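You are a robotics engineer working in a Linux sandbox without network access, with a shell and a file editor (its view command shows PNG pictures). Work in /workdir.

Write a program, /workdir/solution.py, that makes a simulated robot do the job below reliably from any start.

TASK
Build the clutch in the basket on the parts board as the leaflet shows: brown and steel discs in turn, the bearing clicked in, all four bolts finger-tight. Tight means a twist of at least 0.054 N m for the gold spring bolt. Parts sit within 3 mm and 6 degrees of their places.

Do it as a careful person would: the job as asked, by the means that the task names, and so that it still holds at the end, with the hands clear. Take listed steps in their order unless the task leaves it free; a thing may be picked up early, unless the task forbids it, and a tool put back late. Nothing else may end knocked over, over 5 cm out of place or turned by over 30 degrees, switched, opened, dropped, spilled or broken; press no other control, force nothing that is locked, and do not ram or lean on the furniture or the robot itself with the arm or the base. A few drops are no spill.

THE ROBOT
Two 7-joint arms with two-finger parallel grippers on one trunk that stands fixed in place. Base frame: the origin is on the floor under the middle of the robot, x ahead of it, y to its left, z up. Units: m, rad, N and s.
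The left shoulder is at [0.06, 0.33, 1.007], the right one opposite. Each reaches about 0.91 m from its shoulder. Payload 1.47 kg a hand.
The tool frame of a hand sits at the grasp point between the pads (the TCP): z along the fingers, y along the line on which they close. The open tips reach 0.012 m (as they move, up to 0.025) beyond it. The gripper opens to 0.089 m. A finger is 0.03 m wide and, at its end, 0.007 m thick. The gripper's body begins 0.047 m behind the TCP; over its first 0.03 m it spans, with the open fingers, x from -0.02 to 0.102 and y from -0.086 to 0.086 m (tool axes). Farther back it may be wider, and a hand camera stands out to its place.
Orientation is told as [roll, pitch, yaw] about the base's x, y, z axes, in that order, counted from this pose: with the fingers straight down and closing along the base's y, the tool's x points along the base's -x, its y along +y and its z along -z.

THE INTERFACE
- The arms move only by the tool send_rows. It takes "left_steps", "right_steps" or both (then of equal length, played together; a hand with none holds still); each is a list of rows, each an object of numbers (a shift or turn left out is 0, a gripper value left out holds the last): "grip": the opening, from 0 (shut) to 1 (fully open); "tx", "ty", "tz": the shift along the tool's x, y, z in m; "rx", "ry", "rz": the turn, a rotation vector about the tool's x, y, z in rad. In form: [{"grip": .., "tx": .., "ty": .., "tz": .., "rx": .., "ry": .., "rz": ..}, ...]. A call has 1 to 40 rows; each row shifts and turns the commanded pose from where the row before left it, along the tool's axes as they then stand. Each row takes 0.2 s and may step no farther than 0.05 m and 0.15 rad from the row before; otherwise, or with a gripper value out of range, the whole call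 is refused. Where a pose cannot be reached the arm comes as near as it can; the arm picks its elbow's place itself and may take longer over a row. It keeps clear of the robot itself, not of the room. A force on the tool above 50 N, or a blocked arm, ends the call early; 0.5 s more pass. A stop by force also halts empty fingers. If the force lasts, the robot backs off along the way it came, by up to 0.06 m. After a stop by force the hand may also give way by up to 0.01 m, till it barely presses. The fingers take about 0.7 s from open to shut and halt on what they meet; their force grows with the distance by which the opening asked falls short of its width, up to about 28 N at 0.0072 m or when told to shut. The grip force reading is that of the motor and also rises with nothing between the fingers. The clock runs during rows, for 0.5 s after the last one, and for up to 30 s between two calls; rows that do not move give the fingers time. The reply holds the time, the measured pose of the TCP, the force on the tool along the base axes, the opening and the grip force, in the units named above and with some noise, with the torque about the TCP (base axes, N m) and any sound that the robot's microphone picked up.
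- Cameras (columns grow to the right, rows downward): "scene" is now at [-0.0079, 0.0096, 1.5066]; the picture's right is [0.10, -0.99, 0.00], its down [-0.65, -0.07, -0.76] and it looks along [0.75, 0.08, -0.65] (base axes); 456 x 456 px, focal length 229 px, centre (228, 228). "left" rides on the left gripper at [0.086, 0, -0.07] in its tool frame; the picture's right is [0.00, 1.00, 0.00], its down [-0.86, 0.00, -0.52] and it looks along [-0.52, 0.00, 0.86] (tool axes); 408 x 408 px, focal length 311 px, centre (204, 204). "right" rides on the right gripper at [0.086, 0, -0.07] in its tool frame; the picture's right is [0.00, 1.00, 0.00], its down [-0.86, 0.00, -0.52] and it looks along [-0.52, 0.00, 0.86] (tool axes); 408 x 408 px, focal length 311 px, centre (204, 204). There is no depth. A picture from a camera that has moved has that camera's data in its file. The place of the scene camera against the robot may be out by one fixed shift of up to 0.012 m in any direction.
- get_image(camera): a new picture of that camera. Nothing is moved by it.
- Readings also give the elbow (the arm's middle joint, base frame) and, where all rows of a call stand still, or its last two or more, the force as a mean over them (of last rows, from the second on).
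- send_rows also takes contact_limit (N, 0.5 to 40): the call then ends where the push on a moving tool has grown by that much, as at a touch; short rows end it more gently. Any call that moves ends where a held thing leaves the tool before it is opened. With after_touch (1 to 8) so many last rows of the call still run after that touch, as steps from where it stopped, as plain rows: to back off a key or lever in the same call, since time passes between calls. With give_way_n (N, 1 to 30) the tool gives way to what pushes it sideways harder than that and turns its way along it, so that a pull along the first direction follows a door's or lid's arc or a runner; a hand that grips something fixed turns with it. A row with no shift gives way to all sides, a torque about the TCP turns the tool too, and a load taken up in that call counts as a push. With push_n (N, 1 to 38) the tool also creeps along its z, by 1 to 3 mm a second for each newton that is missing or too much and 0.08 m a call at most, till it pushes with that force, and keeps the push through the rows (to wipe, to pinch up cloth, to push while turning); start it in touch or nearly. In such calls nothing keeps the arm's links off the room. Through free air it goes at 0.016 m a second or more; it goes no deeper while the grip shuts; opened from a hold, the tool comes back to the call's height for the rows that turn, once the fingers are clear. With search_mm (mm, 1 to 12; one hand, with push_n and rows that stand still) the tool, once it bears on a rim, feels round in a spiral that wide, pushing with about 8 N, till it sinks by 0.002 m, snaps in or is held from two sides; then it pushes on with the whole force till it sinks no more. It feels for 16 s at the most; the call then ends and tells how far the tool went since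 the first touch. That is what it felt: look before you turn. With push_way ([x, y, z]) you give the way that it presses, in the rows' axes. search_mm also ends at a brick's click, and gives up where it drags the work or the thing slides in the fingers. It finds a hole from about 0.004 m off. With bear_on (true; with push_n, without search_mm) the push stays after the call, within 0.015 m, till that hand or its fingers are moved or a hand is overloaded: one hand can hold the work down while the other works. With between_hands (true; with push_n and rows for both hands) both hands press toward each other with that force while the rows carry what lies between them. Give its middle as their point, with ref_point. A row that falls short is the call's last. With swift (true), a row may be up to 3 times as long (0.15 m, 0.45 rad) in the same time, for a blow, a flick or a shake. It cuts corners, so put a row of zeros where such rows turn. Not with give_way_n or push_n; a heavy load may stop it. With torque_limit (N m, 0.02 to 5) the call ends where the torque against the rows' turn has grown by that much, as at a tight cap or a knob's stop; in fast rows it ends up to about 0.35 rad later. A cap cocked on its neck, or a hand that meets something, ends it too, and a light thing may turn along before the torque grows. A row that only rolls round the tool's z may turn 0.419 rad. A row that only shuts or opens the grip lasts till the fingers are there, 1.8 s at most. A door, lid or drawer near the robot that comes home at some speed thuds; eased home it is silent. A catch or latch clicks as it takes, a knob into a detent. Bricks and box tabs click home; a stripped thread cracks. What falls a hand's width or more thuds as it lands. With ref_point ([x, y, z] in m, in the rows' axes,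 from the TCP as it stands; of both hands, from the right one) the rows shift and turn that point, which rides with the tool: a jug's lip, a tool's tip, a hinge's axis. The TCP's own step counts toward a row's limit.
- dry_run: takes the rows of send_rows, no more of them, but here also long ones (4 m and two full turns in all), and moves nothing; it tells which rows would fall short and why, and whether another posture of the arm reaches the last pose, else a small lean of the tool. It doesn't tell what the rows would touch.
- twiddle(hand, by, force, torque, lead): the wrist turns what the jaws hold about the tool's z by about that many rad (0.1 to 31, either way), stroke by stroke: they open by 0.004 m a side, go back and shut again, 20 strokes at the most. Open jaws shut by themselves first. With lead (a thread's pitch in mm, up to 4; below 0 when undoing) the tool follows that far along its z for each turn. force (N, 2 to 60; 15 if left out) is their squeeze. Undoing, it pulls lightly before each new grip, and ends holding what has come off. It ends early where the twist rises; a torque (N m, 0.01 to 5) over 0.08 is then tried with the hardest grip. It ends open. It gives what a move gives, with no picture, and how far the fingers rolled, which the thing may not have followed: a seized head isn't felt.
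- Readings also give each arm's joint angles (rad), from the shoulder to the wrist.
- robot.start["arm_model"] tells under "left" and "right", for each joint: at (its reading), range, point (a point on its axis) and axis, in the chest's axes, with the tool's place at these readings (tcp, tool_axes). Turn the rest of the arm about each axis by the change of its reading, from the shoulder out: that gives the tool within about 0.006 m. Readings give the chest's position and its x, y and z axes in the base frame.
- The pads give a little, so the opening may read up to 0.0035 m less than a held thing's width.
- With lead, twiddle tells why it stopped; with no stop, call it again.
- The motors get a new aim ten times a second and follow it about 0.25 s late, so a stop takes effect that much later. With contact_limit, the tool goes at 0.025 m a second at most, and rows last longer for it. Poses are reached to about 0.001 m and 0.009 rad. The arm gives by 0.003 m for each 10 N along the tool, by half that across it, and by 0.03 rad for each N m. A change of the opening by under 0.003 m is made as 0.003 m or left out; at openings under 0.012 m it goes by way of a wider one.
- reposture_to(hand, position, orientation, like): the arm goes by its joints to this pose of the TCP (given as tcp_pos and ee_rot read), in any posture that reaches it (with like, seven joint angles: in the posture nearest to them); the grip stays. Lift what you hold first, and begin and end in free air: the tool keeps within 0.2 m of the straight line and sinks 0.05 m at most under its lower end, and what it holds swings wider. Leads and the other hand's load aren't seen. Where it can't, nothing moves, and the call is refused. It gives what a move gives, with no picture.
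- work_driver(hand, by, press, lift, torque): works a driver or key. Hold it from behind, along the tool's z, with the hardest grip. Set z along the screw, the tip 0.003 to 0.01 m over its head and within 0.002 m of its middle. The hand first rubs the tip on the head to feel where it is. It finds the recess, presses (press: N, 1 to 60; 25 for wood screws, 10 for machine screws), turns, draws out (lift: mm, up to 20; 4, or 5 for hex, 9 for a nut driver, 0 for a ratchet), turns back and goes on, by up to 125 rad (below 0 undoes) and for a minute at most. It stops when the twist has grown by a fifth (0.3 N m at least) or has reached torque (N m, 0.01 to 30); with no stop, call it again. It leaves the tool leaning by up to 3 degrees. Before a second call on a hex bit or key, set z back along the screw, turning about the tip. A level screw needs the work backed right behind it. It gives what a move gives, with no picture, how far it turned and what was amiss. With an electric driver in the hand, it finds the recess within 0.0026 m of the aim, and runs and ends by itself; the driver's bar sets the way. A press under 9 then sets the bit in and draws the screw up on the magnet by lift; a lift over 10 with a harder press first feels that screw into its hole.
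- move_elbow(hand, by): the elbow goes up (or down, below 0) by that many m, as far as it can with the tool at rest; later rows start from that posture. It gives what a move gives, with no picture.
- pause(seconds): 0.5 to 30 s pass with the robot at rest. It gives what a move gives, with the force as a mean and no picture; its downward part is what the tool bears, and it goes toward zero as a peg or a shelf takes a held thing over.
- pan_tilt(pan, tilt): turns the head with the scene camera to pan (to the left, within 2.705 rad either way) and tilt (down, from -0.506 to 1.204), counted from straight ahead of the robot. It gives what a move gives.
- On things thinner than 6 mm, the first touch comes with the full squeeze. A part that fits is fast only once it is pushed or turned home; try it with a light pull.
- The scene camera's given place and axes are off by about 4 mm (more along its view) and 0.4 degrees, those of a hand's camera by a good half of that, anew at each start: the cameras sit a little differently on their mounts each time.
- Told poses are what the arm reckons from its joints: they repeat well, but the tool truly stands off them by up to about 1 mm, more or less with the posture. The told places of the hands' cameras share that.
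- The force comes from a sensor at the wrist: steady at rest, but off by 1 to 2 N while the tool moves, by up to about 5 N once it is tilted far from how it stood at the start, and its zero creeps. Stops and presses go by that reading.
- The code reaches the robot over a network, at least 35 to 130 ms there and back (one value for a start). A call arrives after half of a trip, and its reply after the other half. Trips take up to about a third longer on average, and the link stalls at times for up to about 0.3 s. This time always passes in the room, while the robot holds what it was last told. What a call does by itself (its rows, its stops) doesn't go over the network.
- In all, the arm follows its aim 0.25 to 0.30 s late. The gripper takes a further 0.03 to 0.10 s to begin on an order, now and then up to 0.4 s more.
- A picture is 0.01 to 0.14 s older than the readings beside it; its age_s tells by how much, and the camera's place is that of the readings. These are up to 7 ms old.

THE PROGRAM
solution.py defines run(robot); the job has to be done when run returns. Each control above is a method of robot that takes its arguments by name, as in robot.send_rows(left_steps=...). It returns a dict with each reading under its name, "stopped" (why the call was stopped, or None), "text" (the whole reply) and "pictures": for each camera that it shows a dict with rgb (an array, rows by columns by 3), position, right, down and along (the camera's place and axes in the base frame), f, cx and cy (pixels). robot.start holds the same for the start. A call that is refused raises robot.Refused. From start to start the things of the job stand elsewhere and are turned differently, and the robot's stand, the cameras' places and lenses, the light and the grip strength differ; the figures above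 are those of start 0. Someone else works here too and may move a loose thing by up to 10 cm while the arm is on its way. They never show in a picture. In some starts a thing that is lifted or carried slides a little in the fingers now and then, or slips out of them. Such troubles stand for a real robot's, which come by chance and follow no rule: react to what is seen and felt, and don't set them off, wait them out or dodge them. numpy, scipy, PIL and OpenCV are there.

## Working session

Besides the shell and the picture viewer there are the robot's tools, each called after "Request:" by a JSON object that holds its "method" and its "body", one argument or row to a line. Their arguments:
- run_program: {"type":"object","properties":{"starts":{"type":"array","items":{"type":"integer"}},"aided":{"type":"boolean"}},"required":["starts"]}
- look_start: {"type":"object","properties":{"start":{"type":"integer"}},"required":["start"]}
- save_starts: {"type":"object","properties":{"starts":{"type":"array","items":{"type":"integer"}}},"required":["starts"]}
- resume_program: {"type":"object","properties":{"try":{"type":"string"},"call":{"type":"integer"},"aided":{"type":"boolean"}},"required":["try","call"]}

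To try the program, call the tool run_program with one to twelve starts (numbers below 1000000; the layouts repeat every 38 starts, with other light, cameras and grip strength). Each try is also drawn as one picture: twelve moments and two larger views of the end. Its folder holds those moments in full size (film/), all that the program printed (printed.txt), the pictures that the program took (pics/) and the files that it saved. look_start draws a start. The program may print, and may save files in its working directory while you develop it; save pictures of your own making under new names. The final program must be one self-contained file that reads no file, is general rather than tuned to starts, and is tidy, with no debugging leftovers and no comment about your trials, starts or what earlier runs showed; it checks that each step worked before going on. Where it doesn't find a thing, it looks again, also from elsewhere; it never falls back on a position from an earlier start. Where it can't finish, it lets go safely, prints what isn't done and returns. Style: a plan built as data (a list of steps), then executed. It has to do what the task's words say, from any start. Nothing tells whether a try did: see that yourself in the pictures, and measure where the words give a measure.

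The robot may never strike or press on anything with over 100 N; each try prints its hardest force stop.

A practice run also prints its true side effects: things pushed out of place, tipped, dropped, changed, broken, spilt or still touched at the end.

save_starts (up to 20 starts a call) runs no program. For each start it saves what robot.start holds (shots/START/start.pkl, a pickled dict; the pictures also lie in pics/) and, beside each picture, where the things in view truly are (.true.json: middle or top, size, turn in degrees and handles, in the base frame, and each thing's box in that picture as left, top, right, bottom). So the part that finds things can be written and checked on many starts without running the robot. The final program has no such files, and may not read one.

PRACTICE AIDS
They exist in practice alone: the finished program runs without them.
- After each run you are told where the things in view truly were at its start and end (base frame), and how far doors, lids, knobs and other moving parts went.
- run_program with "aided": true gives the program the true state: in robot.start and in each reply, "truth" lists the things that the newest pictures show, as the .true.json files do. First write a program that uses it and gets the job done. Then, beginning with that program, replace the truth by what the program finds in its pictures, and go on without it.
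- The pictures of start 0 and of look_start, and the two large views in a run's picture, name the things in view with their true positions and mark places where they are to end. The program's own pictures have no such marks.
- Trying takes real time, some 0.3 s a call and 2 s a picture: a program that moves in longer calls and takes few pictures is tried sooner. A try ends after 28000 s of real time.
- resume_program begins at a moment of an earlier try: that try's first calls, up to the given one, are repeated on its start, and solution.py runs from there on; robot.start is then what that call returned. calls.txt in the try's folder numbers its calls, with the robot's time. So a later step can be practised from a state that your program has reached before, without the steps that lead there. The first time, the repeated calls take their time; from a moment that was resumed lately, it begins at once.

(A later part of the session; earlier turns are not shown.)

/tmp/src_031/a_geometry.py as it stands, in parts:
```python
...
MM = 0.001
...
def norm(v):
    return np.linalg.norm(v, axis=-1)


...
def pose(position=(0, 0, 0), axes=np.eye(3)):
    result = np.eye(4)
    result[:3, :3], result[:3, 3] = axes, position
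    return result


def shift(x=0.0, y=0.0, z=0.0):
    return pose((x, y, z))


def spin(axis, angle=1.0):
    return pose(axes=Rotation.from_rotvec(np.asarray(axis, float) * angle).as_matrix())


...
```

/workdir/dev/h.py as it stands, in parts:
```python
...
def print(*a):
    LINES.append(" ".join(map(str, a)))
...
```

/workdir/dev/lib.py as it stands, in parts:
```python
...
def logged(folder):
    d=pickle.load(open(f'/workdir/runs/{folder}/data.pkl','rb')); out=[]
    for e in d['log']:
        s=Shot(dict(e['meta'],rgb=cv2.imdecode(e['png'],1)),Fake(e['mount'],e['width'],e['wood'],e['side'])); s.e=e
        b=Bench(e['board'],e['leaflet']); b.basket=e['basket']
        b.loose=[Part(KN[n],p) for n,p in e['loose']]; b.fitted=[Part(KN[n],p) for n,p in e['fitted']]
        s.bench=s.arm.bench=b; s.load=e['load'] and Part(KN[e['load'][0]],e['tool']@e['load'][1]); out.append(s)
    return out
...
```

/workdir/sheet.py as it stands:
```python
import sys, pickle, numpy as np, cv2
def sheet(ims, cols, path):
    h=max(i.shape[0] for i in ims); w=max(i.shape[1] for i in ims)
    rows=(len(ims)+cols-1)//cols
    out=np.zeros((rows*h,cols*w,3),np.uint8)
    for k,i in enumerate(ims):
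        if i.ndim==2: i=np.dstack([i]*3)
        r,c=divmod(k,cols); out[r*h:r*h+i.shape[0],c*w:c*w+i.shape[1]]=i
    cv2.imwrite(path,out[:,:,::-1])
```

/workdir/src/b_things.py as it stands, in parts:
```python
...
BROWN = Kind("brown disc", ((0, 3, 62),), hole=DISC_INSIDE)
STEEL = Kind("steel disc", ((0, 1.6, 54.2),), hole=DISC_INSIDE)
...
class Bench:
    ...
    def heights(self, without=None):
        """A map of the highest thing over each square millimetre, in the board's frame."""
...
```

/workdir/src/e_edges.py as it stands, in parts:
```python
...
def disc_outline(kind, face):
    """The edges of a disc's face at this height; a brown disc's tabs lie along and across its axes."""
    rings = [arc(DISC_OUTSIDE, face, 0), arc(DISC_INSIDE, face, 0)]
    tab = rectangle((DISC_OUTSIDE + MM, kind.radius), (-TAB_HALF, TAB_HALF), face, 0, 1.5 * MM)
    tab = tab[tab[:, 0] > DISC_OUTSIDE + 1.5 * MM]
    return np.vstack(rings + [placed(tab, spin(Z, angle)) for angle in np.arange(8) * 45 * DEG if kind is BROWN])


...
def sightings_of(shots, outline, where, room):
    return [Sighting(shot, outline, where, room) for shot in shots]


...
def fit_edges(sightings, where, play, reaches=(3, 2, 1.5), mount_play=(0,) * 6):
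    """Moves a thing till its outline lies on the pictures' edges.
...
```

```bash
cd /workdir && cat src/i_work.py src/j_plan.py; cat dev/h.py dev/x4.py
```

```text
# --------------------------------------------------------------------------- fitting the parts

@dataclass(frozen=True)
class Socket:
    """Levels in the basket, for the lower end of a part on its way in."""
    rim: float  # the highest thing that it can catch on
    inside: float  # below this it is in
    slack: float  # it may be let go so far above its seat


SOCKETS = {PLATE: Socket(POST_TOP, 46 * MM, 18 * MM), BEARING: Socket(50.3 * MM, 48.3 * MM, 2.5 * MM),
           SPRING: Socket(POST_TOP, 36 * MM, 7 * MM), BOLT: Socket(POST_TOP, 53.2 * MM, 2 * MM),
           PIN: Socket(52 * MM, 48 * MM, 2.5 * MM)}
PROBES = 0.8 * MM * np.array([i * X + j * heading(60 * DEG) for i, j in itertools.product(range(-3, 4), repeat=2) if abs(i + j) < 4])
DISC_BITE, DISC_PITCH = 6.5 * MM, 22 * DEG
RING_GRIP = 73.5 * MM  # the opening at which the fingers' backs hold a disc from inside
TIGHT_TORQUE, TIGHT_BOLT = 0.10, 43 * MM


class Fitter(Worker):
    """The skills that put the clutch together."""

    def __init__(self, robot):
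        super().__init__(robot)
        self.failures = []  # tool poses at which the fingers have just failed to get a part

    def level_of(self, where):
        return where[2, 3] - self.bench.basket[2, 3]

    def overhead(self, point, tips, width, yaws, arms=None):
        """The easiest arm and pose, fingers pointing down, with the tips at a level over a point of the basket."""
        spot, leans = (self.bench.basket @ shift(*point[:2], tips))[:3, 3], np.repeat([0, 2, 4, 6], len(yaws))

        def rate(arm):
            across = unit(np.cross(spot - arm.chain.shoulder, Z))
            tools = np.array([pose(spot) @ spin(across, lean * DEG) @ spin(Z, yaw_of(self.bench.basket) + yaw)
                              @ pose(axes=HAND_DOWN) @ shift(z=-tip_reach(width)) for lean, yaw in zip(leans, itertools.cycle(yaws))])
            over = arm.chain.solve(moved(tools, 25 * MM * Z), self.bench.heights())[1]
            return arm.best_of(tools, over + 0.3 * leans ** 2, checked=False)
        return self.easiest(rate, arms)

    def hover_over(self, arm, tool, angles, width):
        """Looks at the basket from over a tool pose in it; gives that pose anew, and the picture."""
        local = inverse(self.bench.basket) @ tool
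        way, posture = arm.lifted(tool, angles, 55 * MM)
        arm.travel(way[-1], posture, width)
        shot = arm.shoot()
        self.measure_basket(shot)
        return self.bench.basket @ local, shot

    def feel_top(self, point, expected):
        """Sets the shut finger tips on what is at a point of the basket; gives the picture taken before."""
        arm, tool, angles = self.overhead(point, expected, 0, np.arange(8) * 45 * DEG)
        tool, shot = self.hover_over(arm, tool, angles, FULL_OPENING)
        arm.grip(0)
        arm.settle(moved(tool, 18 * MM * Z), 0.02)
        arm.feel(moved(tool, -4 * MM * Z))
        return shot, self.level_of(arm.tool @ shift(z=tip_reach(0)))

    # ----- small parts

    def grasp(self, arm, part, where, grip):
        """Comes down on a part, whose pose is where, and shuts the fingers on it.

        Close to the floor, the fingers feel for it and take their height from there.
        """
        tool = where @ grip.tool
        self.failures.append(tool)
        gap = self.bench.heights(without=part).finger_gap(tool[None], grip.opening, 0)[0]
        by_floor = gap < 6 * MM and grip.width > 2 * part.kind.radius - MM
        arm.move(moved(tool, 30 * MM * Z), step=0.02)
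        arm.settle(moved(tool, 9 * MM * Z), 0.02)
        if arm.feel(moved(tool, -(gap + 2.5 * MM) * by_floor * Z), 4) or by_floor:
            early = (arm.tool - tool)[2, 3] + gap * by_floor
            if early > 2.5 * MM:
                raise Setback(f"the fingers met something on their way to the {part.kind.name}")
            arm.rise(max(gap * by_floor, 0.5 * MM))
            where = moved(where, early * by_floor * Z)
        if not max(grip.width - grip.give, 0.4 * MM) < arm.grip(0) < grip.width + 2 * MM:
            arm.grip(grip.opening)
            raise Setback(f"the fingers missed the {part.kind.name}")
        self.failures.clear()
        self.bench.loose.remove(part)
        arm.load = Part(part.kind, inverse(arm.aim) @ where)

    def take(self, part, move):
        arm = self.use(move.arm)
        if part.shots[0].arm is not arm:
            part.shots = [self.look(part.middle, 0.17, 45, arms=[arm]).without_fitted(part.kind)]
        arm.travel(move.start @ move.grip.tool @ HOVER, width=move.grip.opening)
        where = self.confirm(part, arm.shoot().without_fitted(part.kind))
        self.grasp(arm, part, nearest_alike(where, move.start, part.kind), move.grip)
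        arm.rise(30 * MM, 0.01)

    def put_down(self, arm, where, settled):
        """Sets the held part down on the board, and notes how it should then lie."""
        tool, kind = where @ inverse(arm.load.pose), arm.load.kind
        arm.travel(moved(tool, 30 * MM * Z))
        arm.move(moved(tool, 8 * MM * Z), step=0.015)
        arm.feel(moved(tool, -4 * MM * Z))
        arm.let_go(max(kind.opening, arm.width + 7 * MM))
        self.bench.loose.insert(0, Part(kind, settled))
        arm.rise(35 * MM, 0.01)

    def plate_offset(self, shot, seat):
        """How far a seat on the pressure plate is from its place, as the plate has some play."""
        basket, plate = self.bench.basket, next(part for part in self.bench.fitted if part.kind is PLATE)
        sightings = sightings_of([shot], PLATE_OUTLINE, basket @ plate.pose, self.bench.heights())
        where, share, _ = fit_edges(sightings, basket @ plate.pose, (0.7, 0.7, 1, 0, 0, 1.5))
        offset = carry(inverse(basket) @ where @ inverse(plate.pose), np.array([seat]))[0] - seat
        return offset * (1, 1, 0) * (share > 0.35)

    def insert(self, move, seat):
        """Lowers the held part into its place, feeling round for the way in, and lets it go."""
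        arm, bench = move.arm, self.bench
        kind, socket = arm.load.kind, SOCKETS[arm.load.kind]
        end = inverse(bench.basket) @ move.end
        above = moved(end, (socket.rim + 5 * MM - end[2, 3]) * Z)
        arm.travel(bench.basket @ above @ inverse(arm.load.pose) @ shift(z=-30 * MM))
        shot = arm.shoot().without(Part(kind, arm.tool @ arm.load.pose))
        self.measure_basket(shot)
        offset = self.plate_offset(shot, seat) if kind in (BEARING, SPRING, PIN) else 0
        levels, index = np.full(len(PROBES), np.nan), norm(PROBES).argmin()
        while True:
            start, goal = (bench.basket @ moved(where, offset + PROBES[index]) @ inverse(arm.load.pose) for where in (above, end))
            if np.isnan(levels).all():
                arm.settle(start, 0.015)
            else:
                arm.move(moved(arm.aim, (start - arm.aim)[2, 3] * Z), start, step=0.015)
            arm.feel(moved(goal, -2 * MM * Z))
            levels[index] = self.level_of(arm.tool @ arm.load.pose)
            inside = socket.inside + np.clip(np.nanmax(levels) - socket.rim - MM, 0, 4 * MM)  # it may have slid in the fingers
            if levels[index] < inside:
                break
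            index = np.nanargmin(levels)
            if levels[index] >= inside:
                if not np.isnan(levels).any():
                    raise Setback(f"the {kind.name} doesn't go in")
                deepest = PROBES[levels < levels[index] + 3 * MM].mean(0)
                index = np.where(np.isnan(levels), norm(PROBES - deepest), np.inf).argmin()
        arm.let_go(move.grip.width + LET_GO)
        bench.fitted.append(Part(kind, pose(seat)))
        arm.rise(20 * MM, 0.01)

    def check_seat(self):
        """Makes sure by touch, and by colour where that tells, that the last part fitted is in its seat."""
        bench, part = self.bench, self.bench.fitted[-1]
        expected = max(part.pose[2, 3] + part.kind.length, POST_TOP * (part.kind is SPRING))
        shot, top = self.feel_top(part.pose[:3, 3], expected)
        shot.arm.rise(24 * MM)
        colour, seen = {SPRING: SPRING, BEARING: SEAL}.get(part.kind), True
        if colour:
            ring = carry(bench.basket @ part.pose, circle(colour.radius - 1.5 * MM, part.kind.length))
            seen = shot.sample(colour_map(shot, colour), shot.project(ring)).mean() > 0.15
        if abs(top - expected) > 3 * MM or not seen:
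            bench.loose.insert(0, Part(part.kind, bench.basket @ bench.fitted.pop().pose))
            raise Setback(f"the {part.kind.name} isn't in its seat")

    def fit_part(self, step):
        """Brings a small part or the plate to its seat, by way of the board if it has to be turned."""
        bench = self.bench
        if bench.fitted[-1].kind is step.kind and norm(bench.fitted[-1].pose[:3, 3] - step.seat) < MM:
            return self.check_seat()
        for _ in range(8):
            part, goal = self.find(step.kind), bench.basket @ pose(step.seat)
            if norm(part.middle - Part(step.kind, goal).middle) < 3 * MM and tilt_of(part.pose) < 10 * DEG:
                bench.loose.remove(part)
                return bench.fitted.append(Part(step.kind, pose(step.seat)))
            move = Planner(self.arms, bench, part, self.failures).next_move(goal, SOCKETS[step.kind].slack)
            self.take(part, move)
            if move.end is None:
                self.set_aside(move.arm)
            elif move.settled is not None:
                self.put_down(move.arm, move.end, move.settled)
            else:
                self.insert(move, step.seat)
                return self.check_seat()
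        raise Setback(f"the {step.kind.name} can't be turned the right way up")

    def click_bearing(self, step):
        """Presses the bearing home with the shut finger tips."""
        shot, top = self.feel_top(step.seat, step.seat[2] + BEARING.length)
        arm = shot.arm
        for force in (30, 37) if top > step.seat[2] + BEARING.length - 3 * MM else ():
            if not self.clicked():
                arm.send([{}] * 15, push_n=force)
        arm.send([{"tz": -0.01}] * 3)
        arm.aim = arm.tool
        if not self.clicked():
            raise Setback("the bearing didn't click")
        self.bench.fitted[-1].pose = pose(step.seat)

    def clicked(self):
        return any("snap" in sound or "click" in sound for arm in self.both for sound in arm.heard)

    def tighten_bolt(self, step):
        """Turns a bolt in by its head until it is finger-tight, and feels that it is down."""
        flange, width = BOLT.body[1, 1], 16 * MM
        arm, tool, angles = self.overhead(step.seat, step.seat[2] + flange, width, np.arange(12) * 30 * DEG)
        tool, _ = self.hover_over(arm, tool, angles, width)
        arm.settle(moved(tool, 20 * MM * Z), 0.02)
        stopped = ""
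        for _ in range(5):
            arm.feel(moved(arm.aim, (tool[2, 3] - 3 * MM - arm.aim[2, 3]) * Z))
            height = self.level_of(arm.tool) - tip_reach(width) - flange - step.seat[2]
            if height > 10.5 * MM:
                raise Setback("the bolt isn't in its hole")
            if height < 1.8 * MM and "twist at the wrist rose" in stopped:
                self.bench.fitted[-1].pose = pose(step.seat)
                arm.rise(15 * MM)
                return arm.rise(25 * MM)
            arm.rise(1.5 * MM)
            for _ in range(4):
                stopped = arm.call("twiddle", hand=arm.side, by=15, lead=1.0, torque=TIGHT_TORQUE)["stopped"] or ""
                if stopped:
                    break
            arm.aim = arm.tool
            arm.grip(width)
            arm.rise(2 * MM)
        raise Setback("the bolt isn't tight")

    # ----- discs

    def take_disc(self, kind):
        """Draws a disc out of the rack by the top of its rim."""
        bench = self.bench
        disc = next(part for part in bench.loose if part.kind is kind)
        rim = shift(0, 0, DISC_OUTSIDE - DISC_BITE)
        leans = np.repeat(np.arange(0, 18, 2.5), 2) * DEG
        grips = np.array([rim @ spin(Y, -lean) @ aligned(tip_reach(kind.length) * Z, -Z, side * X)
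                          for lean, side in zip(leans, itertools.cycle((-1, 1)))])
        centre = level(*disc.middle, yaw_of(bench.board))
        arm, tool, angles = self.easiest(lambda arm: arm.best_of(centre @ grips @ shift(z=-40 * MM), 40 * leans, checked=False))
        grip = inverse(disc.pose) @ tool @ shift(z=40 * MM)
        arm.travel(tool @ spin(Z, -np.sign(angles[6]) * 55 * DEG), width=kind.opening)
        shot = arm.shoot()
        face = kind.length * (disc.pose[:3, 2] @ (shot.eye - disc.middle) > 0)
        where, share, _ = fit_edges(sightings_of([shot], disc_outline(kind, face), disc.pose, bench.heights(without=disc)), disc.pose, (2, 2, 2, 1, 1, 1), (4, 3, 2, 1.5))
        tool = moved(disc.pose @ grip, Part(kind, where).middle - disc.middle)
        arm.move(tool @ shift(z=-40 * MM))
        held = moved(tool @ aligned((0, 0, tip_reach(kind.length) + DISC_OUTSIDE - DISC_BITE), Y, Z) @ shift(z=-kind.length / 2), 0)
        self.grasp(arm, disc, held, Grip(inverse(held) @ tool, kind.length, kind.opening))
        arm.move(arm.aim @ shift(z=-33 * MM), step=0.01)
        out = moved(arm.aim, 0.042 * Z - 0.13 * bench.board[:3, 1])
        if arm.reaches(out):
            arm.move(out, step=0.02)
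        return arm

    def lay_disc(self, arm, offset, far_edge):
        """Slants the held disc over the basket, sets its far edge down and lets it drop."""
        bench, kind = self.bench, arm.load.kind
        middle = arm.load.middle
        tools = np.array([bench.basket @ spin(Z, azimuth) @ shift(*far_edge) @ spin(Y, DISC_PITCH) @ shift(-DISC_OUTSIDE)
                          @ aligned((0, 0, 0), X, side * Z) @ pose(-middle)
                          for azimuth in offset + np.arange(8) * 45 * DEG for side in (-1, 1)])
        blocked = bench.heights().gap(carry(tools, body_points(0.01)), 6).min(1) < 5 * MM
        _, hover, angles = self.easiest(lambda arm: arm.best_of(moved(tools, 35 * MM * Z), np.where(blocked, np.inf, 0), checked=False), [arm])
        local = inverse(bench.basket) @ moved(hover, -35 * MM * Z)
        arm.travel(hover, angles)
        self.measure_basket(arm.shoot().without(Part(kind, arm.tool @ arm.load.pose)))
        tool = bench.basket @ local
        arm.move(moved(tool, 30 * MM * Z))
        if arm.feel(tool, 4) and (arm.tool - tool)[2, 3] > 4 * MM:
            raise Setback(f"the {kind.name} catches on the basket")
        if kind is BROWN:
            arm.let_go(14 * MM)
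            frame = bench.basket @ spin(Z, np.arctan2(local[1, 2], local[0, 2]))
            tips = arm.aim @ shift(z=tip_reach(14 * MM))
            lowered = pose((frame @ shift(-46.3 * MM, 0, 62 * MM))[:3, 3], (spin(frame[:3, 1], 20 * DEG) @ tips)[:3, :3])
            arm.move(*between(tips, lowered, 4 * MM) @ shift(z=-tip_reach(14 * MM)))
        else:
            arm.let_go(9 * MM)
        arm.move(arm.aim @ shift(z=-20 * MM), step=3 * MM)

    def look_into_basket(self, yaws=np.arange(8) * 45 * DEG):
        arm, tool, angles = self.overhead((0, 0), 40 * MM, FULL_OPENING, yaws)
        return self.hover_over(arm, tool, angles, FULL_OPENING)[1]

    def fit_steel(self, step):
        arm = self.take_disc(STEEL)
        self.lay_disc(arm, 22.5 * DEG, (DISC_OUTSIDE - 1.4 * MM, 0, step.seat[2] + 2.5 * MM))
        self.look_into_basket()
        self.bench.fitted.append(Part(STEEL, pose(step.seat)))

    def fit_brown(self, step):
        bench = self.bench
        arm = self.take_disc(BROWN)
        self.lay_disc(arm, 0.0, (51.6 * MM, 0, WALL_TOP + 3.5 * MM))
        disc = Part(BROWN, bench.basket @ level(0, 0, WALL_TOP, 22.5 * DEG))
        bench.loose.insert(0, disc)
        shot = self.look_into_basket(np.arange(4) * 90 * DEG)
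        where = bench.basket @ level(0, 0, WALL_TOP, 22.5 * DEG)
        sightings = sightings_of([shot], disc_outline(BROWN, BROWN.length), where, None)
        where = scan(sightings, where, 10 * MM, 10 * DEG)
        disc.pose, share, _ = fit_edges(sightings, where, (2, 2, 0.5, 0, 0, 3))
        self.drop_in(shot.arm, disc)
        arm.shoot()
        bench.fitted.append(Part(BROWN, pose(step.seat)))

    def drop_in(self, arm, disc):
        """Takes a disc that lies on top of the basket from inside, turns its tabs to the slots and lets it slide down."""
        bench = self.bench
        posts = carry(bench.basket, POSTS + POST_TOP * Z)
        tools = np.array([aligned(disc.middle + 13 * MM * disc.pose[:3, 2], -disc.pose[:3, 2], heading(yaw_of(bench.basket) + k * np.pi / 2))
                          for k in range(4)])
        spans = np.abs(carry(inverse(tools), posts)[..., 1]).max(1) + POST_RADIUS
        _, tool, angles = arm.best_of(tools, 8 * ramp(spans, 28 * MM, RING_GRIP / 2) ** 2, checked=False)
        width = RING_GRIP / 2 + np.abs(carry(inverse(tool), posts)[:, 1]).max() + POST_RADIUS
        arm.move(tool @ HOVER)
        arm.grip(width)
        arm.move(tool @ shift(z=-22 * MM))
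        if arm.feel(tool, 4) and norm((arm.tool - tool)[:3, 3]) > 2.5 * MM:
            raise Setback(f"the fingers don't get into the {disc.kind.name}")
        arm.grip(RING_GRIP + 7 * MM)
        turn = wrapped(yaw_of(disc.pose) - yaw_of(bench.basket), 45 * DEG)
        centred = aligned(bench.basket[:3, 3] + 62.7 * MM * Z, -Z, tool[:3, 1])
        arm.rise(3.5 * MM)
        arm.move(centred, *between(centred, centred @ spin(Z, turn), turn=0.06), step=4 * MM)
        arm.feel(moved(arm.aim, -8.5 * MM * Z))
        arm.grip(64 * MM)
        bench.loose.remove(disc)
        arm.rise(20 * MM, 0.01)
        arm.move(centred @ shift(z=-50 * MM))
        arm.grip(FULL_OPENING)

    # ----- when something goes wrong

    def set_aside(self, arm):
        """Puts the held part down on a free spot of the board, the same way up."""
        bench, kind, room = self.bench, arm.load.kind, self.bench.heights()
        axes = pose(axes=(arm.aim @ arm.load.pose)[:3, :3])
        places = np.array([room.resting(kind, pose(spot) @ spin(Z, yaw) @ axes)
                           for spot in bench.free_spots(kind, room) for yaw in np.arange(8) * 45 * DEG])
        tools = places @ inverse(arm.load.pose)
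        tools = moved(tools, np.maximum(0, MM - room.finger_gap(tools, arm.width + 7 * MM, 0))[:, None] * Z)
        _, tool, _ = self.easiest(lambda arm: arm.best_of(tools, 0, checked=False), [arm])
        self.put_down(arm, tool @ arm.load.pose, tool @ arm.load.pose)

    def make_safe(self):
        """Lifts the working hand clear and puts down what it holds."""
        arm = self.active
        if arm:
            arm.aim = arm.tool
            with contextlib.suppress(Setback):
                arm.rise(24 * MM, 0.01)
                arm.rise(20 * MM)
            with contextlib.suppress(Setback):
                if arm.load and arm.load.kind in SMALL_PARTS:
                    self.set_aside(arm)


# --------------------------------------------------------------------------- the plan

@dataclass(frozen=True)
class Step:
    name: str
    skill: object  # a method of Fitter
    kind: Kind = None
    seat: tuple = (0, 0, 0)  # of the part's lower end, in the basket's frame


def disc_step(layer):
    seat = 0, 0, STACK_FLOOR + layer // 2 * (BROWN.length + STEEL.length) + layer % 2 * BROWN.length
    kind, skill = (STEEL, Fitter.fit_steel) if layer % 2 else (BROWN, Fitter.fit_brown)
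    return Step(f"{kind.name} {layer // 2 + 1}", skill, kind, seat)


PLAN = [
    Step("finding the parts", Fitter.get_bearings),
    *[disc_step(layer) for layer in range(7)],
    Step("pressure plate", Fitter.fit_part, PLATE, (0, 0, 24.3 * MM)),
    Step("bearing", Fitter.fit_part, BEARING, (0, 0, 45 * MM)),
    Step("clicking the bearing in", Fitter.click_bearing, BEARING, (0, 0, 43.8 * MM)),
    *[Step(f"spring {n}", Fitter.fit_part, SPRING, (x, y, 26 * MM)) for n, (x, y, _) in enumerate(POSTS, 1)],
    *[step for n, (x, y, _) in enumerate(POSTS, 1)
      for step in (Step(f"bolt {n}", Fitter.fit_part, BOLT, (x, y, 49 * MM)),
                   Step(f"tightening bolt {n}", Fitter.tighten_bolt, BOLT, (x, y, 43 * MM)))],
    Step("lifter pin", Fitter.fit_part, PIN, (0, 0, 44 * MM)),
]
TRIES = 3


def attempt(fitter, step):
    """Tries a step until it has worked; False if it won't."""
    for _ in range(TRIES):
        try:
            step.skill(fitter, step)
            return True
        except Setback as setback:
            print(f"{step.name}: {setback}")
            fitter.make_safe()
    return False


def run(robot):
    fitter = Fitter(robot)
    for number, step in enumerate(PLAN):
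        if not attempt(fitter, step):
            print("Not done:", ", ".join(step.name for step in PLAN[number:]))
            break
    for arm in fitter.both:
        with contextlib.suppress(Setback):
            arm.park()


# ---- development harness
import pickle, time, traceback, base64, inspect as _inspect
LOG = []; STATE = dict(step="", calls=0); TRUTH = {}
np.set_printoptions(precision=2, suppress=True, linewidth=200)
_print = print; LINES = []
def print(*a):
    LINES.append(" ".join(map(str, a)))
def _note(reply):
    tr = reply.get("truth") if hasattr(reply, "get") else None
    if tr is not None:
        TRUTH["now"] = tr["things"] if isinstance(tr, dict) else tr
class Counted:
    def __init__(self, robot): self._r = robot; self.start = robot.start; self.Refused = robot.Refused
    def __getattr__(self, name):
        def f(**kw):
            STATE["calls"] += 1
            r = getattr(self._r, name)(**kw); _note(r)
            if "heard" in r.get("text", "") or (r.get("stopped") and "as much as was asked" not in r["stopped"]):
                t = r["text"]; print("   !", STATE["calls"], name, (r.get("stopped") or "")[:60], t[t.find("heard"):][:50].replace("\n", " ") if "heard" in t else "")
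            return r
        return f
_shoot = Arm.shoot
def shoot(self):
    aim = self.aim; s = _shoot(self); lag = (self.tool - aim)[:3, 3]
    if "truth" in self.robot.start or TRUTH: self.call("pause", seconds=0.5)
    meta = dict(position=s.told[:3, 3], along=s.told[:3, 2], down=s.told[:3, 1], f=s.focal, cx=s.centre[0] + 0.5, cy=s.centre[1] + 0.5); pic = dict(rgb=s.rgb)
    b = self.bench
    LOG.append(dict(tag=_inspect.stack()[1].function + "<" + _inspect.stack()[2].function, step=STATE["step"], side=self.side, meta=meta, call=STATE["calls"],
                    png=cv2.imencode(".png", np.uint8(pic["rgb"]))[1], width=self.width, tool=self.tool, mount=self.mount, wood=self.wood,
                    lag=lag, truth=TRUTH.get("now"), board=b.board, basket=b.basket, leaflet=b.leaflet,
                    loose=[(p.kind.name, p.pose) for p in b.loose], fitted=[(p.kind.name, p.pose) for p in b.fitted],
                    load=self.load and (self.load.kind.name, self.load.pose)))
    return s
Arm.shoot = shoot
_next = Planner.next_move
def next_move(self, goal, slack):
    m = _next(self, goal, slack)
    t = lambda w: 180.4 - tilt_of(w @ m.grip.tool) / DEG
    if m.settled is not None or m.end is None or abs(m.grip.lean) > 0.3 or tilt_of(self.part.pose) > 0.1:
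        print("   move %s tilt %d: %s lean %d w%d tools %d/%d -> %s" % (self.kind.name, tilt_of(self.part.pose) / DEG + .5, m.arm.side, round(m.grip.lean / DEG), m.grip.width / MM, t(m.start), t(m.start if m.end is None else m.end),
          "ROUGH" if m.end is None else "seat" if m.settled is None else round(tilt_of(m.end) / DEG)))
    return m
Planner.next_move = next_move
_feel = Arm.feel
def feel(self, goal, force=3.0):
    r = _feel(self, goal, force)
    lvl = lambda w: (w[2, 3] - self.bench.basket[2, 3]) / MM
    STATE["feel"] = STATE.get("feel", "") + (" %s%.1f" % ("T" if r else "-", lvl(self.tool @ self.load.pose) if self.load else lvl(self.tool) - tip_reach(self.width) / MM))
    return r
Arm.feel = feel
_grip = Arm.grip
def grip(self, width):
    r = _grip(self, width)
    if width == 0: STATE["feel"] = STATE.get("feel", "") + " g%.1f" % (r / MM)
    return r
Arm.grip = grip
def summary(f, step):
    out = []
    for t in TRUTH.get("now") or []:
        c = carry(inverse(f.bench.basket), np.array([t["centre"]]))[0]
        if step.kind and step.kind.name.split()[0][:5] in t["name"] and norm(c[:2] - step.seat[:2]) < 0.015:
            out.append((c[2], "%s t%d y%d" % (np.round((c - step.seat) / MM - step.kind.length / 2 / MM * Z, 1), t["tilt"], t["yaw"])))
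    return max(out)[1] if out else ""
def snapshot(f):
    b = f.bench
    return pickle.dumps(dict(calls=STATE["calls"], board=b.board, basket=b.basket, leaflet=b.leaflet, loose=[(p.kind.name, p.pose) for p in b.loose], fitted=[(p.kind.name, p.pose) for p in b.fitted],
        arms=[(a.mount, a.wood, a.heard, a in f.arms, a is f.active) for a in f.both], readings={k: f.readings[k] for k in ("arm_model", "chest position", "chest axes")}))
def restore(robot, blob):
    s = pickle.loads(base64.b64decode(blob)); K = {k.name: k for k in (BROWN, STEEL, PLATE, BEARING, SPRING, BOLT, PIN)}
    robot.start = {**s["readings"], **robot.start}; STATE["calls"] = s["calls"]
    f = Fitter(robot); b = f.bench
    b.board, b.basket, b.leaflet = s["board"], s["basket"], s["leaflet"]
    b.loose = [Part(K[n], p) for n, p in s["loose"]]; b.fitted = [Part(K[n], p) for n, p in s["fitted"]]
    for a, (a.mount, a.wood, a.heard, ok, act) in zip(f.both, s["arms"]):
        if ok: f.arms.append(a)
        if act: f.active = a
    return f
RESUME = None; FIRST = 0; LAST = 99; SKIP = ()
def run(robot):
    robot = Counted(robot); states = {}
    f = restore(robot, RESUME) if RESUME else Fitter(robot)
    try:
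        for n, step in list(enumerate(PLAN))[FIRST:LAST + 1]:
            if any(s in step.name for s in SKIP): continue
            STATE["step"] = step.name; STATE["feel"] = ""; states[n] = snapshot(f)
            ok = attempt(f, step)
            print(n, step.name, "" if ok else "FAILED", "c%d t%d" % (STATE["calls"], f.readings["clock"]), STATE["feel"][:130], "|", summary(f, step))
            if not ok: break
        else:
            states[n + 1] = snapshot(f)
            for arm in f.both: arm.park()
    except Exception:
        print(traceback.format_exc()[-900:])
    finally:
        pickle.dump(dict(log=LOG, states=states), open("data.pkl", "wb"))
        open("log.txt", "w").write("\n".join(LINES) + "\n"); _print(LINES[-1][-150:])
# forced drops: opens the fingers after some rows of carrying, then takes pictures
DROP = dict(rows=None)
_send = Arm.send
def send(self, rows, **o):
    if DROP["rows"] is not None and self.load and "grip" not in rows[0]:
        if DROP["rows"] < len(rows):
            n = DROP["rows"]; rows = [dict(r) for r in rows[:n + 2]]; rows[n]["grip"] = 0.16; DROP["rows"] = None
            _send(self, rows); self.aim = self.tool
            if self.load: self.bench.note_lost(self.load.kind, Part(self.load.kind, self.tool @ self.load.pose).middle); self.load = None
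            raise Setback("forced drop")
        DROP["rows"] -= len(rows)
    return _send(self, rows, **o)
Arm.send = send
def discs(f):
    return [(t["name"][:5], np.round(carry(inverse(f.bench.board), np.array([t["centre"]]))[0] / MM).astype(int).tolist(), t["tilt"]) for t in TRUTH["now"] if "disc" in t["name"]]
_attempt = attempt
def attempt(f, step):
    if step.kind not in (BROWN, STEEL): return _attempt(f, step)
    rng = np.random.default_rng(int(f.readings["left_joint angles"][0] * 1e4) % 9999); n = DROP["rows"] = int(rng.choice([1, 2, 3, 4, 5, 6, 8, 10, 13, 17]))
    try: f.lay_disc(f.take_disc(step.kind), 0.0, (51.6 * MM, 0, WALL_TOP + 3.5 * MM))
    except Setback as e:
        f.make_safe(); lost = f.bench.loose.pop(0); p = lost.middle; p[2] = MAT_HEIGHT + 0.03; shots = []
        for el in 72, 58, 58: shots.append(f.look(p, 0.30, el, shots))
        odd = [d for d in discs(f) if not (abs(d[1][1] - 208) < 4 and d[2] > 85 and d[1][2] > 45) and not any(norm(np.subtract(d[1], o)) < 5 for o in DROP.setdefault("seen", []))]
        DROP["seen"] += [d[1] for d in odd]
        _print(step.kind.name[:5], n, str(e)[:12], np.round(carry(inverse(f.bench.board), p[None])[0][:2] / MM), odd)
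    return True
```

```bash
cd /workdir && cat dev/lib.py dev/p1.py dev/r1.py dev.sh; ls runs | tail -5; ls runs/031 | head -3; ls runs/031/* | head -20; grep -h "catches\|left the tool" -r runs/*/*/log.txt runs/*/*/printed.txt 2>/dev/null | cut -c1-110 | sort | uniq -c | sort -rn | head -20
```

```text
import glob, pickle, json, time, sys, os
sys.path.insert(0,'/workdir')
for _f in sorted(glob.glob('/workdir/src/[a-z]_*.py')):
    exec(compile(open(_f).read(), _f, 'exec'))
np.set_printoptions(precision=4, suppress=True, linewidth=200)
from sheet import sheet
Bs=pickle.load(open('/workdir/dev/Bs.pkl','rb'))
def load_start(n): return pickle.load(open(f'/workdir/shots/{n}/start.pkl','rb'))
def datasets(pat='runs/02[234]_start*/data.pkl'):
    for f in sorted(glob.glob('/workdir/'+pat)):
        n=int(f.split('start')[1].split('/')[0]); d=pickle.load(open(f,'rb')); B=Bs[n%38]
        d['true']=level(B[0],B[1],MAT_HEIGHT,B[2]); d['n']=n
        if d['log']: yield d
def draw(shot,pts_list,sc=3,crop=None):
    im=cv2.resize(np.uint8(shot.rgb),None,fx=sc,fy=sc,interpolation=cv2.INTER_CUBIC)
    for pts,col in pts_list:
        for u,v in (shot.project(pts)+0.5)*sc-0.5:
            cv2.circle(im,(int(u*16),int(v*16)),12,col,-1,cv2.LINE_AA,4)
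    return im

KINDS={'red clutch spring':SPRING,'gold spring bolt':BOLT,'black lifter pin':PIN,'blue release bearing':BEARING,'four-cup pressure plate':PLATE}
class Fake:
    def __init__(s,mount,width,wood=WOOD,side='left'): s.mount,s.width,s.wood,s.side=mount,width,wood,side
def cal_shots(d,tags):
    cal=pickle.load(open('/workdir/dev/cal.pkl','rb'))
    for e in d['log']:
        if e['tag'] in tags and (d['n'],e['side']) in cal:
            b,m=cal[d['n'],e['side']]; s=Shot(e['pic'],Fake(m,e['width'])); s.e=e; s.board=level(*b[:3,3],yaw_of(d['true'])); s.off=b[:3,3]-d['true'][:3,3]
            yield s
def wood_of(shots):
    ring=circle(0.115,-0.002,100); ring=ring[ring[:,1]<0.1]
    w=[]
    for s in shots:
        px=s.project(carry(s.board,ring)); w.append(s.sample(cv2.GaussianBlur(s.rgb,None,0.7),px)[s.shows(px)])
    w=np.vstack(w)+4
    return np.median(np.log(w[:,::2]/w[:,1:2]),0)
def all_shots(d,tags):
    woods={side:wood_of([s for s in cal_shots(d,('calib',)) if s.e['side']==side]) for side in ('left','right')}
    out=list(cal_shots(d,tags))
    for s in out: s.arm.wood=woods[s.e['side']]
    return out

KN={k.name:k for k in (BROWN,STEEL,PLATE,BEARING,SPRING,BOLT,PIN)}
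def logged(folder):
    d=pickle.load(open(f'/workdir/runs/{folder}/data.pkl','rb')); out=[]
    for e in d['log']:
        s=Shot(dict(e['meta'],rgb=cv2.imdecode(e['png'],1)),Fake(e['mount'],e['width'],e['wood'],e['side'])); s.e=e
        b=Bench(e['board'],e['leaflet']); b.basket=e['basket']
        b.loose=[Part(KN[n],p) for n,p in e['loose']]; b.fitted=[Part(KN[n],p) for n,p in e['fitted']]
        s.bench=s.arm.bench=b; s.load=e['load'] and Part(KN[e['load'][0]],e['tool']@e['load'][1]); out.append(s)
    return out
def near_truth(s,word,frame=None,r=0.03):
    frame=s.bench.basket if frame is None else frame
    out=[]
    for t in s.e['truth'] or []:
        c=carry(inverse(frame),np.array([t['centre']]))[0]
        if word in t['name'] and norm(c[:2])<r: out.append((t['name'].split()[0],np.round(c/MM,1).tolist(),t['tilt'],round(t['yaw']-yaw_of(frame)/DEG,1)))
    return out
def mosaic(ims,path,cols=4,size=None):
    from PIL import Image
    if size: ims=[cv2.resize(i,(size,size),interpolation=cv2.INTER_AREA) for i in ims]
    h,w=max(i.shape[0] for i in ims),max(i.shape[1] for i in ims); rows=-(-len(ims)//cols)
    o=np.zeros((rows*h,min(cols,len(ims))*w,3),np.uint8)
    for k,i in enumerate(ims): o[k//cols*h:k//cols*h+i.shape[0],k%cols*w:k%cols*w+i.shape[1]]=i
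    Image.fromarray(o).save(path)
def label(im,text):
    im=im.copy(); cv2.putText(im,text,(4,14),0,0.5,(0,0,0),3); cv2.putText(im,text,(4,14),0,0.5,(255,255,0),1); return im
def offline(folder,shot):
    d=pickle.load(open(f'/workdir/runs/{folder}/data.pkl','rb')); r=pickle.loads(list(d['states'].values())[-1])['readings']
    w=Fitter.__new__(Fitter); w.bench=shot.bench; w.arms=[]
    for side in 'left','right':
        a=Arm.__new__(Arm); a.side=side; a.bench=w.bench; a.chain=Chain(r['arm_model'][side],pose(r['chest position'],np.array(r['chest axes']).T)); w.arms.append(a)
    return w
# plans every part of every layout from the saved truth
exec(open('/workdir/dev/lib.py').read())
A=pickle.load(open('/workdir/dev/allp.pkl','rb')); SEAT={s.kind:s.seat for s in PLAN if s.skill is Fitter.fit_part}
for k in SMALL_PARTS: print(k.name,len(grips_of(k)),end='; ')
def world(n):
    st=load_start(n); B=Bs[n]; b=Bench(level(0,0,0)); b.set_board(level(B[0],B[1],MAT_HEIGHT,B[2])); b.leaflet=b.board@shift(0.2,0,TABLE_TOP)
    arms=[]
    for side in 'left','right':
        a=Arm.__new__(Arm); a.side=side; a.bench=b; a.chain=Chain(st['arm_model'][side],pose(st['chest position'],np.array(st['chest axes']).T)); arms.append(a)
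    for key,(c,t) in A[n].items():
        k=KINDS.get(t['name'])
        if k:
            tl=t['tilt']*DEG; ax=Z*np.cos(tl)+heading((t['yaw']-90)*DEG)*np.sin(tl)
            p=Part(k,along_axis(np.array(t['centre']),ax,k) if tl else level(*t['centre'],t['yaw']*DEG)@shift(z=-k.length/2))
            if not any(norm(q.middle-p.middle)<0.008 for q in b.loose): b.loose.append(p)
    return b,arms
def bite(g,k):
    return max(np.quantile(inset(g.tool,np.linspace(l,h,20)[:,None]*Z,g.width),1-1.7*MM/(h-l)) for l,h,r in k.body if abs(2*r-g.width)<1e-4) if g.give==3.5*MM else -1
if __name__=='__main__' and len(sys.argv)>1:
  for n in eval(sys.argv[1]):
    b,arms=world(n); out=[]; t=time.time()
    for s in PLAN:
        if s.skill is not Fitter.fit_part: continue
        p=next((p for p in b.loose if p.kind is s.kind),None)
        if p:
            pl=Planner(arms,b,p); txt=s.kind.name.split()[-1][:2]+('%d'%round(tilt_of(p.pose)/DEG) if tilt_of(p.pose)>.1 else '')+':'
            try:
                for _ in range(5):
                    m=pl.next_move(b.basket@pose(s.seat),SOCKETS[s.kind].slack); bt=bite(m.grip,s.kind)/MM
                    txt+='%s%d%s'%(m.arm.side[0],abs(round(m.grip.lean/DEG)),'(b%.1f)'%bt if bt<3 else '')
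                    if m.end is None: txt+='ROUGH'; break
                    if m.settled is None: break
                    p.pose=m.settled; txt+='>%d'%round(tilt_of(m.end)/DEG)
            except Setback as e: txt+='NONE'
            out.append(txt); b.loose.remove(p)
        b.fitted.append(Part(s.kind,pose(s.seat)@shift(z=-6*MM*(s.kind is BOLT))))
    print(n,' '.join(out),'%ds'%(time.time()-t),flush=True)
exec(open('/workdir/dev/lib.py').read())
def cases():
    for f in sorted(glob.glob('/workdir/runs/03[23]_start*')):
        S=logged(f.split('/')[-1])
        for name in dict.fromkeys(s.e['step'] for s in S):
            V=[s for s in S if s.e['step']==name and s.e['tag'].startswith('look<attempt')]
            if len(V)==3: yield f.split('/')[-1],name,V
if len(sys.argv)>1:
  for k,(f,name,V) in enumerate(cases()):
    if k%2!=int(sys.argv[1]): continue
    b=V[0].bench; near=meeting_point(V,[s.centre for s in V],b.board[:3,3]); t=time.time()
    T=[x for s in V for x in s.e['truth'] if 'disc' in x['name']]
    out=[];seen=[]
    for w,m in find_rings(V,near,b,[b.board@shift(RACK[{"b1":0,"b2":1,"s1":4,"s2":5}[name[0]+name[-1]]][1],RACK_Y,0.054)@spin(Y,90*DEG)]):
        if any(norm(w[:3,3]-p.middle)<0.012 for p in b.loose if p.kind.hole) or any(norm(w[:3,3]-p)<0.006 for p in seen): continue
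        seen.append(w[:3,3]); d=[norm(np.array(x['centre'])-w[:3,3]) for x in T]; x=T[int(np.argmin(d))]; ti=tilt_of(w)/DEG
        c=carry(inverse(b.board),w[None,:3,3])[0]/MM
        out.append('%.2f:'%m+('%s e%.1f t%d/%d'%(x['name'][0],min(d)/MM,min(ti,180-ti),min(x['tilt'],180-x['tilt'])) if min(d)<0.01 else 'X(%d,%d,%d)t%d'%(*c,min(ti,180-ti))))
    print(f[9:],name[0]+name[-1],' | '.join(out[:4]),'%ds'%(time.time()-t),flush=True)
#!/bin/bash
# dev.sh "python settings" [try step] : builds src + harness; with try/step embeds that state and prints the call number
cd /workdir; echo "$1" > /tmp/settings.py
if [ -n "$2" ]; then python3 - "$2" "$3" >> /tmp/settings.py <<'PY'
import sys,pickle,base64
b=pickle.load(open(f'/workdir/runs/{sys.argv[1]}/data.pkl','rb'))['states'][int(sys.argv[2])]
print('RESUME=%r; FIRST=%s'%(base64.b64encode(b),sys.argv[2])); print('call',pickle.loads(b)['calls'],file=sys.stderr)
PY
fi
./build.sh dev/h.py /tmp/settings.py; python3 -c "exec(open('solution.py').read())" && wc -l solution.py
032_start2
032_start20
032_start24
032_start3
032_start7ls: cannot access 'runs/031': No such file or directory
ls: cannot access 'runs/031/*': No such file or directory
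```

```bash
cd /workdir && ls runs | sed 's/_start.*//' | uniq -c | tail -12; for d in runs/031_start*; do echo -n "$d: "; ls $d | tr '\n' ' '; echo; done | head -3; cat runs/03[01]_*/printed.txt runs/02[6-9]_*/printed.txt | grep -i "disc.*\(catches\|left the\|stopped\|missed\)" | cut -c1-140 | sort | uniq -c | sort -rn | head; df -h /workdir | tail -1
```

```text
      1 020
      1 021
      1 022
     10 023
      8 024
      2 026
      4 027
      4 028
      1 029
      1 030
     12 031
      8 032
runs/031_start1140: calls.txt data.pkl film film.png pics printed.txt solution.py 
runs/031_start1147: calls.txt data.pkl film film.png pics printed.txt solution.py 
runs/031_start1150: calls.txt data.pkl film film.png pics printed.txt solution.py 
      4 brown disc 2: the fingers missed the brown disc
      3 steel disc 2: the fingers missed the steel disc
      2 brown disc 3: the fingers missed the brown disc
      2 brown disc 2: the left arm was stopped: the held thing left the tool
      2 brown disc 1: the fingers missed the brown disc
      1 steel disc 1: the left arm was stopped: the held thing left the tool
      1 steel disc 1 the left arm was stopped: the held thing left the tool
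      1 brown disc 1: the left arm was stopped: the held thing left the tool
/dev/vda        252G  3.4G   78G   5% /
```

```bash
cd /workdir && cat > dev/s1.py <<'E'
exec(open('/workdir/dev/lib.py').read())
import collections
R=collections.defaultdict(list)
for f in sorted(glob.glob('/workdir/runs/031_start*')):
    S=logged(f.split('/')[-1])
    for s in S:
        if s.e['tag'].startswith('take_disc'):
            b=s.bench; kind=BROWN if 'brown' in s.e['step'] else STEEL
            disc=next(p for p in b.loose if p.kind is kind)
            face=kind.length*(disc.pose[:3,2]@(s.eye-disc.middle)>0)
            w,share,_=fit_edges(sightings_of([s],disc_outline(kind,face),disc.pose,b.heights(without=disc)),disc.pose,(2,2,2,1,1,1),(4,3,2,1.5))
            R[kind.name].append(share); R['d'+kind.name].append(norm(w[:3,3]-disc.pose[:3,3])/MM)
            off=disc.pose@shift(0,0,0.012)@spin(Y,0.1)
            R['false'].append(fit_edges(sightings_of([s],disc_outline(kind,face),off,b.heights(without=disc)),off,(2,2,2,1,1,1),(4,3,2,1.5))[1])
for k,v in R.items(): print(k,len(v),np.round(np.quantile(v,[0,.05,.5,.95,1]),2))
E
python3 dev/s1.py
```

```text
brown disc 48 [0.43 0.48 0.67 0.73 0.74]
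dbrown disc 48 [0.79 1.03 2.03 2.63 2.81]
false 84 [0.05 0.08 0.16 0.21 0.25]
steel disc 36 [0.58 0.6  0.78 0.81 0.82]
dsteel disc 36 [0.79 0.94 1.5  2.77 3.17]
```

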